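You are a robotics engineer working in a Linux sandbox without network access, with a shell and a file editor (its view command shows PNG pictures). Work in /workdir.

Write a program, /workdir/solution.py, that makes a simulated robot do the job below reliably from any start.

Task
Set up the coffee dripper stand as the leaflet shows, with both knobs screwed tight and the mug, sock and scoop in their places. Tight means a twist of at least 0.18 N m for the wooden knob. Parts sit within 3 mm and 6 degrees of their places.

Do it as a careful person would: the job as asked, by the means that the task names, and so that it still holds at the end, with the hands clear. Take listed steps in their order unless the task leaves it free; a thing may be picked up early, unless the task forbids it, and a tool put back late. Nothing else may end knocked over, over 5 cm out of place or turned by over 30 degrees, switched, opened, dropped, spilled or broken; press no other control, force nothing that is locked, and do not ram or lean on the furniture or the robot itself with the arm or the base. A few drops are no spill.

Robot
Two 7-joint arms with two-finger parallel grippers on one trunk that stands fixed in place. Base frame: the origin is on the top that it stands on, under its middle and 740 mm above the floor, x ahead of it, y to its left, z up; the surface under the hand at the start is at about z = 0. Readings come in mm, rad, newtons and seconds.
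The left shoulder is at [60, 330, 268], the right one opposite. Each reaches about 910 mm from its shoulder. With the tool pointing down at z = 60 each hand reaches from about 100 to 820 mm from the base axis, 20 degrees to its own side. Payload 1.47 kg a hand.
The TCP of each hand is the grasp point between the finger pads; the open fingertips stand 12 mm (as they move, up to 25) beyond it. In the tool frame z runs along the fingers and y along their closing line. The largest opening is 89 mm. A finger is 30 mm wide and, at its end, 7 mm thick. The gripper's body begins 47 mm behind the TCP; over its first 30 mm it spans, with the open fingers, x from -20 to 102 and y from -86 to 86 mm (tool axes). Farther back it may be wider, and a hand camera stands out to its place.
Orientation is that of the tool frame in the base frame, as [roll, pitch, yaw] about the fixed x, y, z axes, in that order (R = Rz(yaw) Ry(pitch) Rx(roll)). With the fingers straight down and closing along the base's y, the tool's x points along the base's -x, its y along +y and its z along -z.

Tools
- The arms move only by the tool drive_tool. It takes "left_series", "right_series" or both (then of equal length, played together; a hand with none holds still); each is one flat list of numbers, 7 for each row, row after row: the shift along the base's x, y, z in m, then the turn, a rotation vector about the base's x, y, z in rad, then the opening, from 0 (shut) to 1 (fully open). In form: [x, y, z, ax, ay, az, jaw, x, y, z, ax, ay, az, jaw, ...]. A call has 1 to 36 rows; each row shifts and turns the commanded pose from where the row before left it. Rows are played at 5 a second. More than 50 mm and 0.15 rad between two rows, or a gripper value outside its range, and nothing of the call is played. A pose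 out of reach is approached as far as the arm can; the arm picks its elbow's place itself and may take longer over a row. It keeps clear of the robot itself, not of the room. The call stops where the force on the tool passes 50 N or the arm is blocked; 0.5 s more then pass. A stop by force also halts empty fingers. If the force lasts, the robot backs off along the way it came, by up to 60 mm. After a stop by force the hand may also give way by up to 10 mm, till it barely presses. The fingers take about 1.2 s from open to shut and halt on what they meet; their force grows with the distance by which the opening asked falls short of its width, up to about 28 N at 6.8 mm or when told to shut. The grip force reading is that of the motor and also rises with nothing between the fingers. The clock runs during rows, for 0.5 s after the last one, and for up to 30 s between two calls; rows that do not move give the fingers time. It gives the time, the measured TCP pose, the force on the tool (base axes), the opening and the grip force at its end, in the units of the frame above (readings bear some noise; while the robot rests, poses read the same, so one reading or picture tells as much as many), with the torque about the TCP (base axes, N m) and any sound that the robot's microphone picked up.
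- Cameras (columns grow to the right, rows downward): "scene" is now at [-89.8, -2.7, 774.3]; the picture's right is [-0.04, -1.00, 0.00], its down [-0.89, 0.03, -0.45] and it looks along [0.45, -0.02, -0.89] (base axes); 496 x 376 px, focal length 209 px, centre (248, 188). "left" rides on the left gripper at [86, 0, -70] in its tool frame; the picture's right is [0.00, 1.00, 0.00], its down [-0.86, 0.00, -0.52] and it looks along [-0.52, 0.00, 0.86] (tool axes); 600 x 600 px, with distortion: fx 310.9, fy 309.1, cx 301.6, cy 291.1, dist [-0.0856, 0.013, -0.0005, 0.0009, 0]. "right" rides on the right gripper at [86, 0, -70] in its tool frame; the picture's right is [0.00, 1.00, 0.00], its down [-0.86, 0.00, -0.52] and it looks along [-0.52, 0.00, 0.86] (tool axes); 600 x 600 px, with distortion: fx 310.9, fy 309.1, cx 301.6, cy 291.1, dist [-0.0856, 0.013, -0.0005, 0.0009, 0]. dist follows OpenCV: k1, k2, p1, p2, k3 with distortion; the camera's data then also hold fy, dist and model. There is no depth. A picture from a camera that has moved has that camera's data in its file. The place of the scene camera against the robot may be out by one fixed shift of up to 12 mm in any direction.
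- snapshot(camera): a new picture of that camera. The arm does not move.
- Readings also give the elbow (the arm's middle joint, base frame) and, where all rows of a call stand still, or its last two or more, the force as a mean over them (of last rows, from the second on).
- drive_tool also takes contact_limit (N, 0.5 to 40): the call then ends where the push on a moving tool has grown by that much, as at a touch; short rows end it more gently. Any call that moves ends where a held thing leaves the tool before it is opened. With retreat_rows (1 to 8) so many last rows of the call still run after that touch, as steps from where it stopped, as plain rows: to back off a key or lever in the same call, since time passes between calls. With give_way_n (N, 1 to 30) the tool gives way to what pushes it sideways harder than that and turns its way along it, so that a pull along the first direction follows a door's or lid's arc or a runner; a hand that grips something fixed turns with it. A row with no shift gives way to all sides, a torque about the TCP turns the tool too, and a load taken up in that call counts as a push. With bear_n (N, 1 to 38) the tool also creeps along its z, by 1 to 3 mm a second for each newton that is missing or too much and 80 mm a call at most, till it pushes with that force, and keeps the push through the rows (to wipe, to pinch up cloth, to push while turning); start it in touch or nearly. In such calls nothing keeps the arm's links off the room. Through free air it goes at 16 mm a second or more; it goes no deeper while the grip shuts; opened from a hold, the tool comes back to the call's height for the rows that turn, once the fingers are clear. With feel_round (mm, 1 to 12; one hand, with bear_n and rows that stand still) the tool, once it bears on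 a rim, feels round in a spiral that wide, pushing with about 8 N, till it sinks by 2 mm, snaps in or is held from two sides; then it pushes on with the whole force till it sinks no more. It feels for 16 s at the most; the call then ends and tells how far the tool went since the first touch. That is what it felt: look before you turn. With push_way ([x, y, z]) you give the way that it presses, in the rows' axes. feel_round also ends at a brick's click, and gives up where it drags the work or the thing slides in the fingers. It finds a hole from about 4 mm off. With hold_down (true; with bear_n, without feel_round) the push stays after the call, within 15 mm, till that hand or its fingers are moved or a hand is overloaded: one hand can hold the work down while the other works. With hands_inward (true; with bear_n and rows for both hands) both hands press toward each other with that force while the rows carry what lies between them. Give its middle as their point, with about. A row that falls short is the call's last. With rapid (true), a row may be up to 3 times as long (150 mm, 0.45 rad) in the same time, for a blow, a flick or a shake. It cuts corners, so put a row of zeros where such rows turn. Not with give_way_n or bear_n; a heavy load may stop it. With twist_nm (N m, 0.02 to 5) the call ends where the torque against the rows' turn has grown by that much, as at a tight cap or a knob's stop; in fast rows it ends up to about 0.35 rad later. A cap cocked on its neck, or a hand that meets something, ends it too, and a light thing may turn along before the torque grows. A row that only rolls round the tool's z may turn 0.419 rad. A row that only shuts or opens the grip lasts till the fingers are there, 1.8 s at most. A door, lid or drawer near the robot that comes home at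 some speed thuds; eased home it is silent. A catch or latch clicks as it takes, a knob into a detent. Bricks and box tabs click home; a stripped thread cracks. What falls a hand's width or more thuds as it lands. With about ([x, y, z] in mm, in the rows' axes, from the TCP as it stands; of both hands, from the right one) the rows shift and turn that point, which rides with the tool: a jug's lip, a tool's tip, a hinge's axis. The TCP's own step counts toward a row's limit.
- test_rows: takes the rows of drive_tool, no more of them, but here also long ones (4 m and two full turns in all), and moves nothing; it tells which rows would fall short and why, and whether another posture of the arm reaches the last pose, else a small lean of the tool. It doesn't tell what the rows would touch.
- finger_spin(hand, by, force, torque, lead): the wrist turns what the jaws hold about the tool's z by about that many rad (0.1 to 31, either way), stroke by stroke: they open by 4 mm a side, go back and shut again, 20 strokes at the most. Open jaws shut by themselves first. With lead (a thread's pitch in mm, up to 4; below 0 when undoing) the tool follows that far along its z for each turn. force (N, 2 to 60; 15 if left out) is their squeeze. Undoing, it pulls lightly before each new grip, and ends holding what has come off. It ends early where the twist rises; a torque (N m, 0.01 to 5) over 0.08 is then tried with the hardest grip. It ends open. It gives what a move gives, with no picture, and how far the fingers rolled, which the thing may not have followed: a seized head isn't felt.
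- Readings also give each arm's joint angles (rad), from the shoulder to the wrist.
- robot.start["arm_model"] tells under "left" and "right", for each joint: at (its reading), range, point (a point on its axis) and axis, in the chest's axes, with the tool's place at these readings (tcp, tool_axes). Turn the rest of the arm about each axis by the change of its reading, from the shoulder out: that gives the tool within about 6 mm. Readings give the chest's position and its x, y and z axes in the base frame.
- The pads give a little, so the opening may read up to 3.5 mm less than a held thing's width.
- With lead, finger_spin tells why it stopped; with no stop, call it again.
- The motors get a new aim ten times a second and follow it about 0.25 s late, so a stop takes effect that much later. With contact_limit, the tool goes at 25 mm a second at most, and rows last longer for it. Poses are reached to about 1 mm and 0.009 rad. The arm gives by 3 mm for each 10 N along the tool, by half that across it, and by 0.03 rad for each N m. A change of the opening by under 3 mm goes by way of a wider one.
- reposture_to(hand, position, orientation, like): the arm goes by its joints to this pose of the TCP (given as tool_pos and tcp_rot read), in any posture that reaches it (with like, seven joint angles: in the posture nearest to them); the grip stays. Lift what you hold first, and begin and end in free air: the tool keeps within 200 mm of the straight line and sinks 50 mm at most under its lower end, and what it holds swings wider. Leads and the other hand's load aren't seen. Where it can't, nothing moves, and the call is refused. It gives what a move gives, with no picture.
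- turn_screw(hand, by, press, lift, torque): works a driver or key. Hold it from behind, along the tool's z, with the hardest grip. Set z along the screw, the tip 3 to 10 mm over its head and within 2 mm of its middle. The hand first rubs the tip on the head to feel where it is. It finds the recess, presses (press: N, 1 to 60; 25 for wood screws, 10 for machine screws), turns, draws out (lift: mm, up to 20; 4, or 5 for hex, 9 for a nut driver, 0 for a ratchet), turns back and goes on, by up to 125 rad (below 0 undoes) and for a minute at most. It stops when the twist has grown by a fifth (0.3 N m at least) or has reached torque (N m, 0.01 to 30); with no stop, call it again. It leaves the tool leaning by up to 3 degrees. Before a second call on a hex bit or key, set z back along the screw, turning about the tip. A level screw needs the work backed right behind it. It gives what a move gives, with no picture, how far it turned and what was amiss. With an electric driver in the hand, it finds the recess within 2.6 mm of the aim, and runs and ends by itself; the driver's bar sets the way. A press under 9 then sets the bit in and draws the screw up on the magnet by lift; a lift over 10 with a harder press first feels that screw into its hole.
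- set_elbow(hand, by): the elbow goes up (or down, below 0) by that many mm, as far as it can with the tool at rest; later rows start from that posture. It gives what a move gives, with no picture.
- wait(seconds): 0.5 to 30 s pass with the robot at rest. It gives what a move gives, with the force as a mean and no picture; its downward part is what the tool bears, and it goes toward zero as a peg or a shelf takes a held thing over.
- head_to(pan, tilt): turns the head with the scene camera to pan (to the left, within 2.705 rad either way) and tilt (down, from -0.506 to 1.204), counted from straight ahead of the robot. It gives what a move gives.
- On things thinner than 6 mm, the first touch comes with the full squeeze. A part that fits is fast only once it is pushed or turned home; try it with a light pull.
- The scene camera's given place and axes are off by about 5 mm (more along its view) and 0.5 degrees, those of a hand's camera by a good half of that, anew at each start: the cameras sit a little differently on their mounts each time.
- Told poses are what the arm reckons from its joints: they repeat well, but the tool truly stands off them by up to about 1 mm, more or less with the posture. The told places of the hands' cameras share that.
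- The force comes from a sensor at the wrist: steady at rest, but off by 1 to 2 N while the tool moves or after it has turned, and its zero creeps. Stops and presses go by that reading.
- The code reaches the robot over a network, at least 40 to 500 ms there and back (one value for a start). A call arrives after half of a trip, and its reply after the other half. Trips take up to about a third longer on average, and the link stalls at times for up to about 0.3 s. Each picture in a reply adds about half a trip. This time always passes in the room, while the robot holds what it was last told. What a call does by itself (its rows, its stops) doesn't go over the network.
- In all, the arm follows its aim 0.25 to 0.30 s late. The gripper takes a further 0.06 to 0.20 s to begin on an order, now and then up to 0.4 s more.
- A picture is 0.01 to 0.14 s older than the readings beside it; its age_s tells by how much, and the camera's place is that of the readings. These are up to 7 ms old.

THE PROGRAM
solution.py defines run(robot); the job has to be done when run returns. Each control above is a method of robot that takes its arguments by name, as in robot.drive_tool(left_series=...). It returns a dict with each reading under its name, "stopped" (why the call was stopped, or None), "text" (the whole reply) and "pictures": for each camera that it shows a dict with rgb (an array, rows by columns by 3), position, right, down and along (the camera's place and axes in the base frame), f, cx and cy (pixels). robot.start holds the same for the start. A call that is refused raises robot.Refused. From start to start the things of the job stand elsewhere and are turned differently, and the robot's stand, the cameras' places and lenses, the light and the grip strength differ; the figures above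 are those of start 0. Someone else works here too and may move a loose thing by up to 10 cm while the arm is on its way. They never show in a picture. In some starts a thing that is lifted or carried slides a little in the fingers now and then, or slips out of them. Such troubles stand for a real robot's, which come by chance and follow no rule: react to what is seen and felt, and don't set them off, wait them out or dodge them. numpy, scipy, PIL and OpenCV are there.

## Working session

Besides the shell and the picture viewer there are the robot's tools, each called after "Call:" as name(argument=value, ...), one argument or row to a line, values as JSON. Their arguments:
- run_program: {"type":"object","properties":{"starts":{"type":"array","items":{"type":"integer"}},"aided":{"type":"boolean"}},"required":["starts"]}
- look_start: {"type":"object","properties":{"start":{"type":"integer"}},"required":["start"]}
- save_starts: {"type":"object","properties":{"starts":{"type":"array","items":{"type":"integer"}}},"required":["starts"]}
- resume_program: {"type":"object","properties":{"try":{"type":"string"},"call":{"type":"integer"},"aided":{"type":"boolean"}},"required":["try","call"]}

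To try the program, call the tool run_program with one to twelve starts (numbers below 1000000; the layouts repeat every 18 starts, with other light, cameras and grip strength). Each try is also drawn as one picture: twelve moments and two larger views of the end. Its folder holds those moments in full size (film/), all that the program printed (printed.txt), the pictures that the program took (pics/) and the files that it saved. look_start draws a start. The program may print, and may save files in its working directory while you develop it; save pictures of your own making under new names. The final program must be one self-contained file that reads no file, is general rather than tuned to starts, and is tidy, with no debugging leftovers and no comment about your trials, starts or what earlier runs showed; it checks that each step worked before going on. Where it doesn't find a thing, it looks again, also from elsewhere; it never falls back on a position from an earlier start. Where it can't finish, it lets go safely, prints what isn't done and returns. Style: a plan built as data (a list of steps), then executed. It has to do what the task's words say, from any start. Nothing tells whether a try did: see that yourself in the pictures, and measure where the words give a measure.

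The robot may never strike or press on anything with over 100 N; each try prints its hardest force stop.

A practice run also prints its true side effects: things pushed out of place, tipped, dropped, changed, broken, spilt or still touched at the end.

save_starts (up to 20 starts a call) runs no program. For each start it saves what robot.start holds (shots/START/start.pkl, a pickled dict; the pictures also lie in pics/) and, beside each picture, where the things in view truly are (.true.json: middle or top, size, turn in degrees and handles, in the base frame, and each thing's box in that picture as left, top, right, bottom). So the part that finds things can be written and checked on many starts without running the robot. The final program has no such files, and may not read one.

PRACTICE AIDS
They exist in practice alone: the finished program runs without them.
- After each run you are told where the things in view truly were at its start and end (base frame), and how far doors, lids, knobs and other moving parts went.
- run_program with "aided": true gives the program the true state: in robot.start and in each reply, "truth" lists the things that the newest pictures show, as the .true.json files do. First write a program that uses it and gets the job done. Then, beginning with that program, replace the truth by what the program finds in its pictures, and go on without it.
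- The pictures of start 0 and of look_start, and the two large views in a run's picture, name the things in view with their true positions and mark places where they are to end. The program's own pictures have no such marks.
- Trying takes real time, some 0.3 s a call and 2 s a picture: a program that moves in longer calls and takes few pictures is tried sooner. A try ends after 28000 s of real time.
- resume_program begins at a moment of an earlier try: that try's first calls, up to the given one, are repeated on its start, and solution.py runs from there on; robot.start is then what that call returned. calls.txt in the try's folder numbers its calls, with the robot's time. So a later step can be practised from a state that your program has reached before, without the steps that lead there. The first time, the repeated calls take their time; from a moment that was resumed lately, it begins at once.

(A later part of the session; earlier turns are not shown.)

View /workdir/pics/m.png

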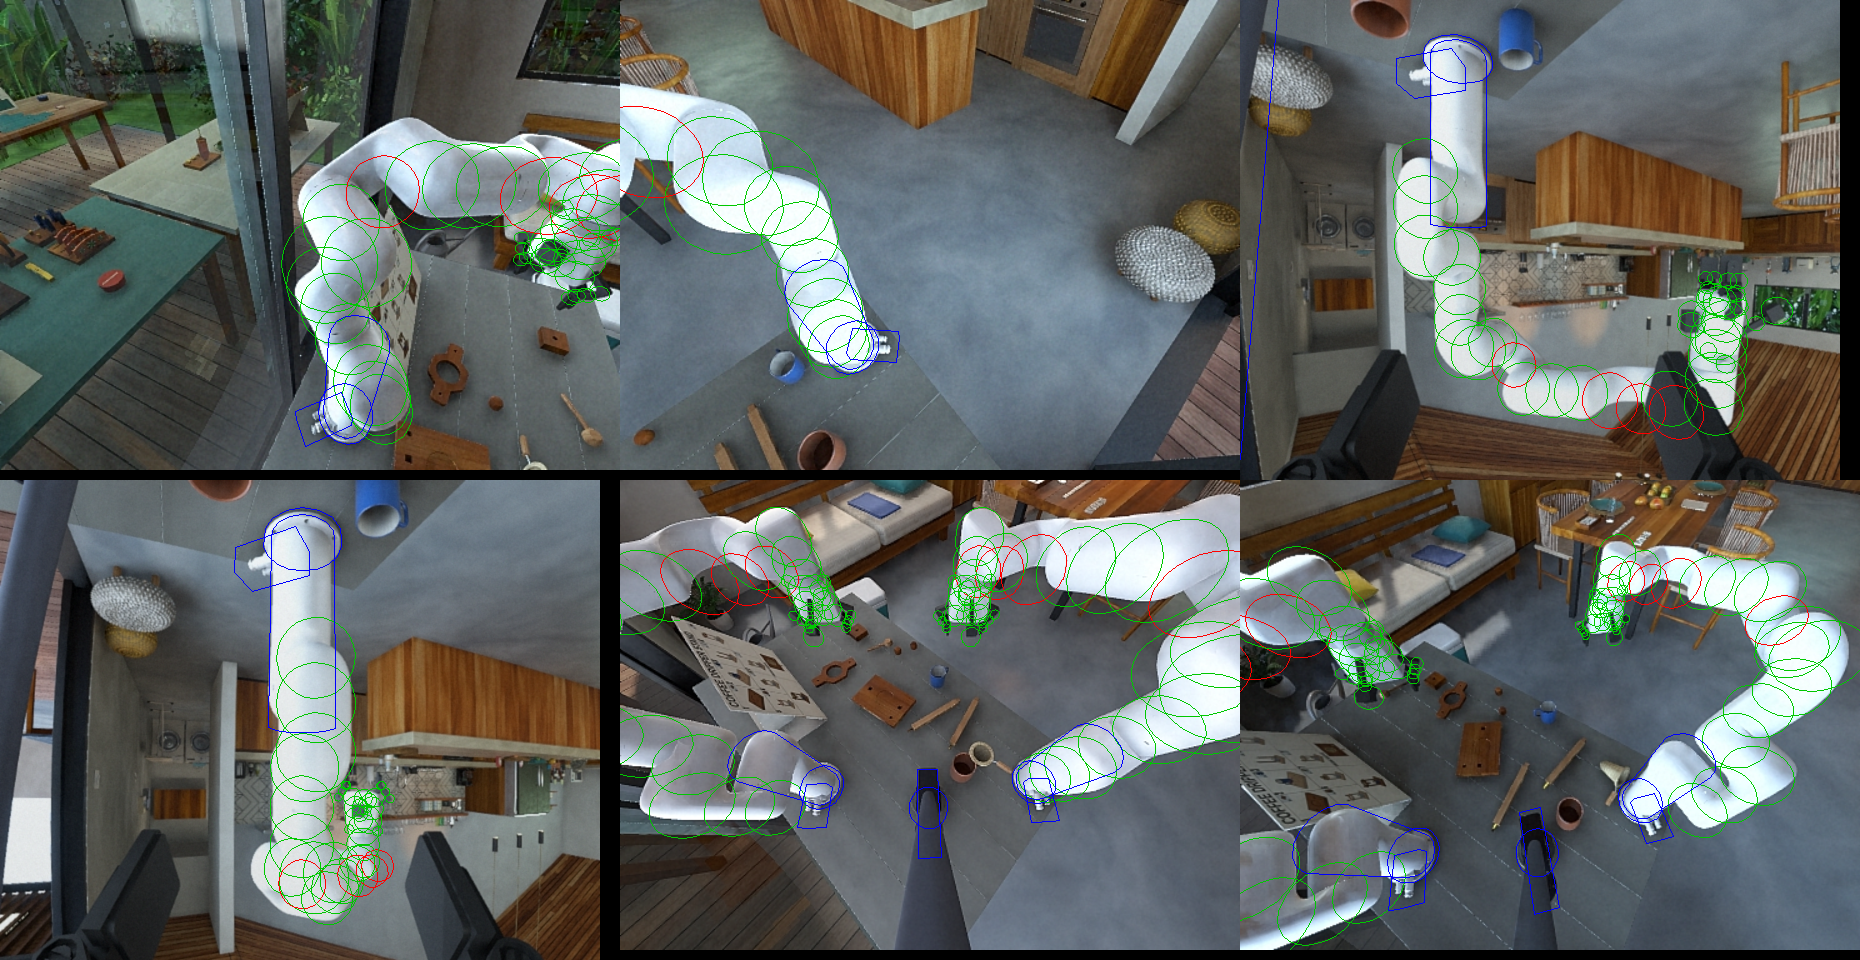

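```bash
cd /workdir; ls; ls src dev runs; cat build.py; cat src/10_geometry.py
```

```text
build.py
dev
k0.py
lay.py
mont.py
pics
runs
shots
solution.py
src
start0
dev:
__pycache__
ex.py
kin.py
lib.py
viz.py

runs:
002_start0
003_start0
004_start0
005_start18
006_start18
007_start11
008_start11

src:
10_geometry.py
20_arm.py
import glob,sys
s=''.join(open(f).read() for f in sorted(glob.glob('/workdir/src/*.py')))
open('/workdir/dev/lib.py','w').write(s)
if len(sys.argv)>1 and sys.argv[1]=='final': open('/workdir/solution.py','w').write(s)
elif len(sys.argv)>1 and sys.argv[1]!='lib': open('/workdir/solution.py','w').write(s+'\n\n'+''.join(open(f'/workdir/dev/{a}.py').read() for a in sys.argv[1:]))
"""Sets up the coffee dripper stand as its leaflet shows.

Lengths are in mm, angles in rad unless a name or a helper says degrees. A pose is a 4 x 4 matrix in the base frame.
"""
import itertools
from dataclasses import dataclass, field

import cv2
import numpy as np
from scipy import ndimage
from scipy.spatial import ConvexHull
from scipy.spatial.transform import Rotation

X, Y, Z = np.eye(3)
inverse = np.linalg.inv
norm = np.linalg.norm


class Trouble(Exception):
    """An action did not work out; the step it belongs to may try again."""


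# ------------------------------------------------------------------------------------------------------- geometry

def unit(v):
    return v / np.maximum(norm(v, axis=-1, keepdims=True), 1e-9)


def axis_rotation(axis, angle):
    """Rotation matrices about the coordinate axis 0, 1 or 2, for one angle or an array of them."""
    i, j = (axis + 1) % 3, (axis + 2) % 3
    out = np.zeros(np.shape(angle) + (3, 3))
    out[..., axis, axis] = 1
    out[..., i, i] = out[..., j, j] = np.cos(angle)
    out[..., j, i] = np.sin(angle)
    out[..., i, j] = -out[..., j, i]
    return out


def make_pose(position=(0, 0, 0), rotation=np.eye(3)):
    pose = np.eye(4)
    pose[:3, :3], pose[:3, 3] = rotation, position
    return pose


def shift(x=0.0, y=0.0, z=0.0):
    return make_pose((x, y, z))


def turn(axis, degrees):
    return make_pose(rotation=axis_rotation(axis, np.radians(degrees)))


def raised(pose, height):
    return shift(z=height) @ pose


def apply(pose, points):
    return np.asarray(points, float) @ pose[:3, :3].T + pose[:3, 3]


def rotation_vector(rotation):
    return Rotation.from_matrix(rotation).as_rotvec()


def from_twist(twist):
    return make_pose(twist[:3], Rotation.from_rotvec(twist[3:]).as_matrix())


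def to_twist(pose):
    return np.r_[pose[:3, 3], rotation_vector(pose[:3, :3])]


def difference(start, end):
    """Shift and rotation vector, in base axes, that lead from one pose to another."""
    return np.r_[end[:3, 3] - start[:3, 3], rotation_vector(end[:3, :3] @ start[:3, :3].T)]


def gap(a, b):
    """Distance in mm and angle in degrees between two poses."""
    d = difference(a, b)
    return norm(d[:3]), np.degrees(norm(d[3:]))


def between(start, end, fraction):
    d = difference(start, end) * fraction
    return make_pose(start[:3, 3] + d[:3], Rotation.from_rotvec(d[3:]).as_matrix() @ start[:3, :3])


def heading(vector):
    return np.degrees(np.arctan2(vector[1], vector[0]))


def direction(degrees, elevation=0.0):
    a, e = np.radians(degrees), np.radians(elevation)
    return np.array([np.cos(a) * np.cos(e), np.sin(a) * np.cos(e), np.sin(e)])


def wrap(degrees):
    return (degrees + 180) % 360 - 180


def tilt_of(pose):
    return np.degrees(np.arccos(np.clip(pose[2, 2], -1, 1)))


def on_table(x, y, yaw=0.0):
    return shift(x, y) @ turn(2, yaw)


def pointing_down(yaw, lean=0.0):
    """Tool orientation with the camera on the side `yaw`; `lean` swings the fingers toward that side (degrees)."""
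    return turn(2, yaw) @ turn(0, 180) @ turn(1, lean)


# --------------------------------------------------------------------------------------------------------- shapes

class Solid:
    """A convex piece. Cameras see the hull of its corners; clearance is measured to its box or cylinder."""

    def __init__(self, corners, frame=np.eye(4), round_=False):
        corners = np.asarray(corners, float)
        low, high = corners.min(0), corners.max(0)
        self.half, self.round = (high - low) / 2, round_
        self.frame = frame @ shift(*(low + high) / 2)
        self.corners = apply(frame, corners)
        planes = ConvexHull(self.corners).equations
        self.planes = planes[np.unique(planes.round(4), axis=0, return_index=True)[1]]
        self.radius = norm(self.corners - self.frame[:3, 3], axis=1).max()

    def distance(self, points):
        """Signed distance of points given in the frame of the thing that this piece belongs to."""
        local = np.abs((points - self.frame[:3, 3]) @ self.frame[:3, :3])
        if self.round:
            excess = np.stack([np.hypot(local[..., 0], local[..., 1]) - self.half[0], local[..., 2] - self.half[2]], -1)
        else:
            excess = local - self.half
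        return norm(np.maximum(excess, 0), axis=-1) + np.minimum(excess.max(-1), 0)

    def crossing(self, origin, rays):
        """Where each ray, origin + t * ray, enters and leaves the piece; it misses where entry > exit."""
        height = self.planes[:, :3] @ origin + self.planes[:, 3]
        slope = rays @ self.planes[:, :3].T
        t = -height / np.where(np.abs(slope) < 1e-9, 1e-9, slope)
        return np.where(slope <= -1e-9, t, -1e9).max(1), np.where(slope > -1e-9, t, 1e9).min(1)


def ring(radius, z, x=0.0, y=0.0, count=32):
    a = np.arange(count) * 2 * np.pi / count
    return np.c_[x + radius * np.cos(a), y + radius * np.sin(a), np.full(count, float(z))]


def square(half, z, x=0.0, y=0.0):
    return np.array([[x + half * i, y + half * j, z] for i, j in ((1, 1), (-1, 1), (-1, -1), (1, -1))], float)


def box(xs, ys, zs, frame=np.eye(4)):
    return Solid(list(itertools.product(xs, ys, zs)), frame)


def prism(outline, zs):
    return Solid([(x, y, z) for x, y in outline for z in zs])


def lathe(profile, frame=np.eye(4), count=32):
    """A turned piece; the profile lists (radius, height)."""
    return Solid(np.concatenate([ring(r, z, count=count) for r, z in profile]), frame, round_=True)


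def rod(start, end, radius, count=12):
    start, end = np.array(start, float), np.array(end, float)
    along = Rotation.align_vectors([unit(end - start)], [Z])[0].as_matrix()
    return lathe([(radius, 0), (radius, norm(end - start))], make_pose(start, along), count)


def quartered(points):
    """An outline given in its first quadrant, mirrored into all four."""
    return [(i * x, j * y) for x, y in points for i in (1, -1) for j in (1, -1)]


def ball_row(start, end, count, radius):
    return np.c_[np.linspace(start, end, count), np.full(count, float(radius))]
```

```bash
cd /workdir; cat src/20_arm.py; cat dev/viz.py; cat dev/ex.py; cat lay.py
```

```text
# ---------------------------------------------------------------------------------------------------- the robot

HANDS = ("left", "right")
OTHER = {"left": "right", "right": "left"}
SIDE = {"left": -1.0, "right": 1.0}
SHOULDER = {"left": np.array([60, 330, 268.0]), "right": np.array([60, -330, 268.0])}
UPPER_ARM, FOREARM, WRIST_TO_TCP = np.array([[52.5, 0, 293], [-77.5, 0, 342.5], [-76, 0, 246.8]])
TOOL_FLIP = np.diag([-1.0, -1.0, 1.0])
JOINT_LOW = np.array([-3.054, -2.024, -3.054, -0.052, -3.054, -1.658, -3.054])
JOINT_HIGH = np.array([3.054, 2.059, 3.054, 3.159, 3.054, 3.106, 3.054])
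FULL_OPENING = 88.8
CAMERA_IN_TOOL = shift(86, 0, -70) @ turn(1, -31.2) @ turn(2, 90)

# Balls (x, y, z, radius) that cover the right arm, link by link: (joint that carries them, its origin, balls).
LINK_BALLS = (
    (1, "shoulder", [(0, 86, -25, 52), (0, 86, 35, 52), (0, 86, 100, 52), (0, 20, 118, 52), (0, 0, 180, 50),
                     (0, 0, 240, 50)]),
    (2, "shoulder", [(15, 15, 293, 56), (52, 35, 293, 50), (52, -40, 293, 50)]),
    (3, "elbow", [(-45, -40, 45, 45), (-77, 0, 75, 50), (-77, 0, 130, 50), (-77, 0, 185, 50)]),
    (4, "wrist", [(0, 25, -105, 48), (0, 50, -55, 40), (0, 55, 0, 42)]),
    (5, "wrist", [(0, 0, 0, 48), (-76, 0, -12, 48), (-76, 0, 38, 48)]),
)
LINK_COUNT = sum(len(balls) for _, _, balls in LINK_BALLS)
UPPER_COUNT, OUTER_START = 6, 13

TRUNK = [rod((0, 0, 80), (-175, 0, 850), 21), box((-132, 82), (-28, 28), (0, 100)),
         lathe([(54, 0), (54, 55)], shift(-12)), box((-190, -60), (-60, 60), (700, 850))]
COLUMNS = [piece for hand in HANDS for piece in (lathe([(53, 0), (53, 322)], shift(*SHOULDER[hand][:2]), 16),
                                                 lathe([(65, 0), (65, 12)], shift(*SHOULDER[hand][:2]), 16),
                                                 box((-115, 0), (-30, 30), (0, 48), shift(*SHOULDER[hand][:2])))]


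def joint_signs(hand):
    return np.where(np.arange(7) % 2, 1.0, SIDE[hand])


def arm_frames(hand, joints):
    """Link orientations and the shoulder, elbow, wrist and TCP points, for one posture or an array of them."""
    joints = np.asarray(joints) * joint_signs(hand)
    links = list(itertools.accumulate((axis_rotation(1 if j % 2 else 2, joints[..., j]) for j in range(7)), np.matmul))
    elbow = SHOULDER[hand] + links[2] @ UPPER_ARM
    wrist = elbow + links[3] @ FOREARM
    return links, {"shoulder": SHOULDER[hand], "elbow": elbow, "wrist": wrist, "tcp": wrist + links[5] @ WRIST_TO_TCP}


def tool_pose(hand, joints):
    links, points = arm_frames(hand, joints)
    return make_pose(points["tcp"], links[6] @ TOOL_FLIP)


def postures(hand, pose, samples=160):
    """Joint angles that reach a pose, sampled over the last joint."""
    last = np.linspace(JOINT_LOW[6], JOINT_HIGH[6], samples)
    wrist_frame = pose[:3, :3] @ TOOL_FLIP @ axis_rotation(2, -last)
    reach = pose[:3, 3] - wrist_frame @ WRIST_TO_TCP - SHOULDER[hand]
    toward, bend_axis = unit(reach), wrist_frame[:, :, 1]
    a, b = norm(UPPER_ARM), norm(FOREARM)
    cos_elbow = ((reach ** 2).sum(1) - a * a - b * b) / (2 * a * b)
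    elbow = np.arccos(np.clip(cos_elbow, -1, 1)) + np.arctan2(*UPPER_ARM[::2]) - np.arctan2(*FOREARM[::2])
    folded = UPPER_ARM + axis_rotation(1, elbow) @ FOREARM
    offset = np.arctan2(folded[:, 0], folded[:, 2])
    along = (toward * bend_axis).sum(1)
    across = bend_axis - along[:, None] * toward
    cosine = -along / np.tan(elbow - offset) / np.maximum(norm(across, axis=1), 1e-9)
    valid = (np.abs(cosine) < 1) & (np.abs(cos_elbow) < 0.995)
    across, sine = unit(across), np.sqrt(np.clip(1 - cosine ** 2, 0, 1))
    found = []
    for sign in (1, -1):
        t = cosine[:, None] * across + sign * sine[:, None] * np.cross(toward, across)
        upper = np.stack([t, np.cross(toward, t), toward], -1) @ axis_rotation(1, -offset)
        wrist = np.swapaxes(upper @ axis_rotation(1, elbow), 1, 2) @ wrist_frame
        for flip in (1, -1):
            joints = np.stack([np.arctan2(flip * upper[:, 1, 2], flip * upper[:, 0, 2]),
                               flip * np.arccos(np.clip(upper[:, 2, 2], -1, 1)),
                               np.arctan2(flip * upper[:, 2, 1], -flip * upper[:, 2, 0]), elbow,
                               np.arctan2(-wrist[:, 0, 1], wrist[:, 1, 1]),
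                               np.arctan2(-wrist[:, 2, 0], wrist[:, 2, 2]), last], 1) * joint_signs(hand)
            found.append(joints[valid & (limit_margin(joints) > 0.04)])
    return np.concatenate(found)


def limit_margin(joints):
    return np.minimum(joints - JOINT_LOW, JOINT_HIGH - joints).min(-1)


def swivel(hand, joints):
    """How far the elbow is turned away from its highest place."""
    points = arm_frames(hand, joints)[1]
    toward, elbow = unit(points["wrist"] - SHOULDER[hand]), points["elbow"] - SHOULDER[hand]
    side = unit(np.cross(Z, toward))
    return np.arctan2((elbow * side).sum(-1), (elbow * np.cross(toward, side)).sum(-1))


def follow(hand, joints, poses):
    """The postures that drive_tool passes on its way through the poses; None where the arm cannot follow."""
    passed, signs = [joints], joint_signs(hand)
    for goal in poses:
        start = tool_pose(hand, joints)
        distance, angle = gap(start, goal)
        steps = int(max(distance / 15, angle / 5)) + 1
        for k in range(steps):
            links, points = arm_frames(hand, joints)
            axes = np.array([links[j][:, 1 if j % 2 else 2] * signs[j] for j in range(7)])
            origins = np.array([points[name] for name in ("shoulder",) * 3 + ("elbow", "wrist", "wrist", "tcp")])
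            jacobian = np.c_[np.cross(axes, points["tcp"] - origins), axes].T
            error = difference(make_pose(points["tcp"], links[6] @ TOOL_FLIP), goal) / (steps - k)
            change = jacobian.T @ np.linalg.solve(jacobian @ jacobian.T + 1e-6 * np.eye(6), error)
            joints = joints + change
            if np.abs(change).max() > 0.25 or limit_margin(joints) < 0.04:
                return None
            passed.append(joints)
    return np.array(passed)


def tip_reach(opening):
    """How far the fingertips stand beyond the TCP; the fingers swing forward as they shut."""
    return 25.1 - 62 + np.sqrt(62 ** 2 - ((opening - 14) / 2) ** 2)


def link_outset(opening):
    """Place (y, z) of the outer corner of a finger's linkage."""
    return np.interp(opening, (0, 44, 89), (46, 62, 78)), np.interp(opening, (0, 44, 89), (-40, -50, -70))


def finger_balls(opening):
    tip, half = tip_reach(opening), opening / 2
    balls = [ball_row((-12.5, side * (half + y), tip - z), (12.5, side * (half + y), tip - z), count, radius)
             for side in (1, -1) for y, z, radius, count in ((3.5, 3.5, 3.5, 4), (8, 15, 5, 3), (8, 28, 5, 3))]
    return np.concatenate(balls)


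def palm_balls(opening):
    tip, half = tip_reach(opening), opening / 2
    y, z = link_outset(opening)
    balls = [(0, 0, -165, 46), (0, -42, -167, 14), (0, 42, -167, 14), (-45, 0, -92, 22), (-45, 0, -112, 22),
             (94, 0, -84, 23), (62, 0, -107, 12)]
    for side in (1, -1):
        balls += [(8, side * (half + 9), tip - 45, 12), (-8, side * (half + 9), tip - 45, 12), (0, side * y, z, 12),
                  (0, side * (y + half + 9) / 2, (z + tip - 45) / 2, 12), (0, side * 34, -68, 27),
                  (0, side * 24, -100, 34), (0, side * 14, -135, 40)]
    return np.array(balls + [(0, 0, -70, 26)], float)


def hand_solids(opening):
    """The gripper in its tool frame, drawn a little large: what it hides from a camera."""
    tip, half = tip_reach(opening), opening / 2
    y, z = link_outset(opening)
    solids = [Solid([(i * dx, j * dy, dz) for dx, dy, dz in ((22, 56, -47), (40, 50, -160), (40, 40, -200))
                     for i in (1, -1) for j in (1, -1)]), box((-60, -30), (-19, 19), (-124, -80))]
    for side in (1, -1):
        solids += [box((-17.5, 17.5), (side * (half - 1), side * (half + 8.5)), (tip - 14, tip + 1.5)),
                   box((-17.5, 17.5), (side * (half - 1), side * (half + 15)), (tip - 48, tip - 9)),
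                   Solid([(x, side * yy, zz) for x in (-17, 17) for yy, zz in (
                       (half + 3, tip - 38), (half + 21, tip - 40), (y + 9, z), (45, -98), (half / 2, -50))])]
    return solids


CAMERA_HOUSING = [box((72, 116), (-19, 19), (-105, -64)), rod((35, 0, -125), (85, 0, -92), 8, 6)]


def link_balls(hand, joints):
    """Centres (..., n, 3) and radii of the balls that cover an arm, with the tool's place and orientation."""
    links, points = arm_frames(hand, joints)
    centres, radii = [], []
    for joint, origin, balls in LINK_BALLS:
        balls = np.array(balls, float)
        local = balls[:, :3] * (1, SIDE[hand], 1)
        centres.append(local @ np.swapaxes(links[joint], -1, -2) + points[origin][..., None, :])
        radii.append(balls[:, 3])
    return np.concatenate(centres, -2), np.concatenate(radii), points["tcp"], links[6] @ TOOL_FLIP
import numpy as np,cv2,pickle
def project(pic,P):
    d=np.asarray(P,float)-pic['position']; z=d@pic['along']; x=d@pic['right']/z; y=d@pic['down']/z
    r2=x*x+y*y
    if 'dist' in pic:
        k1,k2,p1,p2,k3=pic['dist']; k=1+r2*(k1+r2*(k2+r2*k3))
        x,y=x*k+2*p1*x*y+p2*(r2+2*x*x),y*k+p1*(r2+2*y*y)+2*p2*x*y
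    uv=np.stack([pic['f']*x+pic['cx'],pic.get('fy',pic['f'])*y+pic['cy']],-1)
    uv[(z<=1)|(r2>4)]=-1e4
    return uv
def ortho(pic,o,ex,ey,xr,yr,s,grid=0,col=(0,255,255)):
    xs=np.arange(xr[0],xr[1],1/s); ys=np.arange(yr[1],yr[0],-1/s)
    X,Y=np.meshgrid(xs,ys); P=np.array(o,float)+X[...,None]*np.array(ex)+Y[...,None]*np.array(ey)
    uv=project(pic,P).astype(np.float32)
    im=cv2.remap(pic['rgb'],uv[...,0],uv[...,1],cv2.INTER_CUBIC)
    if grid:
        ov=im.copy()
        for x in np.arange(np.ceil(xr[0]/grid)*grid,xr[1],grid):
            c=int(round((x-xr[0])*s)); cv2.line(ov,(c,0),(c,im.shape[0]),col,1)
        for y in np.arange(np.ceil(yr[0]/grid)*grid,yr[1],grid):
            c=int(round((yr[1]-y)*s)); cv2.line(ov,(0,c),(im.shape[1],c),col,1)
        im=cv2.addWeighted(im,.72,ov,.28,0)
        for x in np.arange(np.ceil(xr[0]/grid)*grid,xr[1],grid):
            cv2.putText(im,'%d'%x,(int((x-xr[0])*s)+1,10),0,.33,(255,255,0))
        for y in np.arange(np.ceil(yr[0]/grid)*grid,yr[1],grid):
            cv2.putText(im,'%d'%y,(0,int((yr[1]-y)*s)-1),0,.33,(255,255,0))
    return im
def tile(ims,cols,out='/workdir/pics/m.png'):
    h=max(i.shape[0] for i in ims);w=max(i.shape[1] for i in ims);rows=(len(ims)+cols-1)//cols
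    M=np.zeros((rows*h,cols*w,3),np.uint8)
    for k,i in enumerate(ims): M[k//cols*h:k//cols*h+i.shape[0],k%cols*w:k%cols*w+i.shape[1]]=i
    cv2.imwrite(out,M[...,::-1])
def load(r): return pickle.load(open(f'/workdir/runs/{r}/log.pkl','rb'))
import pickle
from kin import *
np.set_printoptions(precision=3,suppress=True,linewidth=170)
CAMR=np.array([[0,1,0],[-0.855,0,-0.519],[-0.519,0,0.855]]).T
CAMP=np.array([86,0,-70.])
class X:
    def __init__(s,robot):
        s.r=robot;s.last=robot.start;s.log=[];s.jaw={'left':1.,'right':1.}
    def q(s,h): return np.array(s.last[h+'_joint angles'])
    def pose(s,h): return np.array(s.last[h+'_tool_pos']),Rot.from_euler('xyz',s.last[h+'_tcp_rot']).as_matrix()
    def rep(s,h,p,R,sw=0):
        Q=ik_all(h,np.array(p,float),R,360)
        if not len(Q): print('no ik',p); return False
        c=abs(np.degrees(swivel(h,Q))-sw)+10*abs(Q[:,2])+10*abs(Q[:,4])+3*abs(Q-s.q(h)).sum(1); q=Q[c.argmin()]
        try:
            s.last=s.r.reposture_to(hand=h,position=list(map(float,p)),orientation=Rot.from_matrix(R).as_euler('xyz').tolist(),like=q.tolist())
            if s.last['stopped']: print(s.last['stopped'])
            return True
        except s.r.Refused as e: print('refused',p,e); return False
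    def drive(s,h,rows,**k):
        s.last=s.r.drive_tool(**{h+'_series':[float(x) for r in rows for x in r]},**k); return s.last
    def grip(s,h,j):
        s.jaw[h]=j; return s.drive(h,[[0]*6+[j]]*2)
    def move(s,h,p,R=None,step=20,**k):
        p0,R0=s.pose(h)
        if R is None: R=R0
        d=np.array(p)-p0; w=Rot.from_matrix(R@R0.T).as_rotvec()
        n=int(min(36,max(np.ceil(np.linalg.norm(d)/step),np.ceil(np.linalg.norm(w)/.12),1)))
        return s.drive(h,[np.r_[d/1000/n,w/n,s.jaw[h]]]*n,**k)
    def snap(s,h,tag=''):
        r=s.r.snapshot(camera=h); s.log.append(dict(tag=tag,cam=h,pic=r['pictures'][h],state={k:v for k,v in s.last.items() if k!='pictures'},truth=r.get('truth'))); print('snap',len(s.log)-1,tag)
    def lookpose(s,eye,at,dn,off=0):
        z=unit(np.array(at,float)-eye); x=unit(np.cross(dn,z)); y=np.cross(z,x)
        R=np.c_[x,y,z]@rx(np.radians(-off))@np.linalg.inv(CAMR)
        R=Rot.from_matrix(R).as_matrix()
        return np.array(eye)-R@CAMP,R
    def look(s,h,eye,at,dn,off=0,tag=''):
        if s.rep(h,*s.lookpose(eye,at,dn,off)): s.snap(h,tag)
    def see(s,h,at,yaw,tilt,dist,off=12,tag=''):
        R=down(yaw,tilt); a=np.radians(31.3-off)
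        if s.rep(h,np.array(at)-R@[-np.sin(a),0,np.cos(a)]*dist-R@CAMP,R): s.snap(h,tag)
    def save(s): pickle.dump(s.log,open('log.pkl','wb'))
def T(p,R=np.eye(3)):
    M=np.eye(4);M[:3,:3]=R;M[:3,3]=p;return M
inv=np.linalg.inv
def up(M,d): return T([0,0,d])@M
def rzd(a): return rz(np.radians(a))
def tip(w): return 25.1-(62-np.sqrt(62**2-((w-14)/2)**2))
class Y(X):
    def P(s,h): return T(*s.pose(h))
    def go(s,h,M,sw=0): return s.rep(h,M[:3,3],M[:3,:3],sw)
    def mv(s,h,M,step=20,**k):
        r=s.move(h,M[:3,3],M[:3,:3],step,**k); s.show(h); return r
    def show(s,h,tag=''):
        r=s.last; L=r['text'].split('\n'); ex=[l for l in L if not l.startswith(('left','right','chest','head','clock'))]
        print(tag,r['clock'],r[h+'_tool_pos'],r[h+'_force'],r[h+'_torque'],r[h+'_opening'],r[h+'_gripper_force'],ex)
    def tell(s,name):
        r=s.r.snapshot(camera='scene')
        for t in r['truth']:
            if any(n in t['name'] for n in name.split()): print('   TRUTH',t)
import json,glob
for s in range(18):
    T={}
    for c in ['scene','left','right']:
        for t in json.load(open(f'shots/{s}/pics/000_{c}.true.json'))['things']:
            T[(t['name'],tuple(t['centre']))]=t
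    print('==',s, open(f'shots/{s}/pics/000_scene.json').read()[:60])
    for k,t in sorted(T.items()):
        print('  ',t['name'],t['centre'],t['size'],t['yaw'],t['tilt'],t['foot_top_z'],{a:b for a,b in t.items() if a not in('name','centre','size','yaw','tilt','foot_top_z','box')} or '')
```

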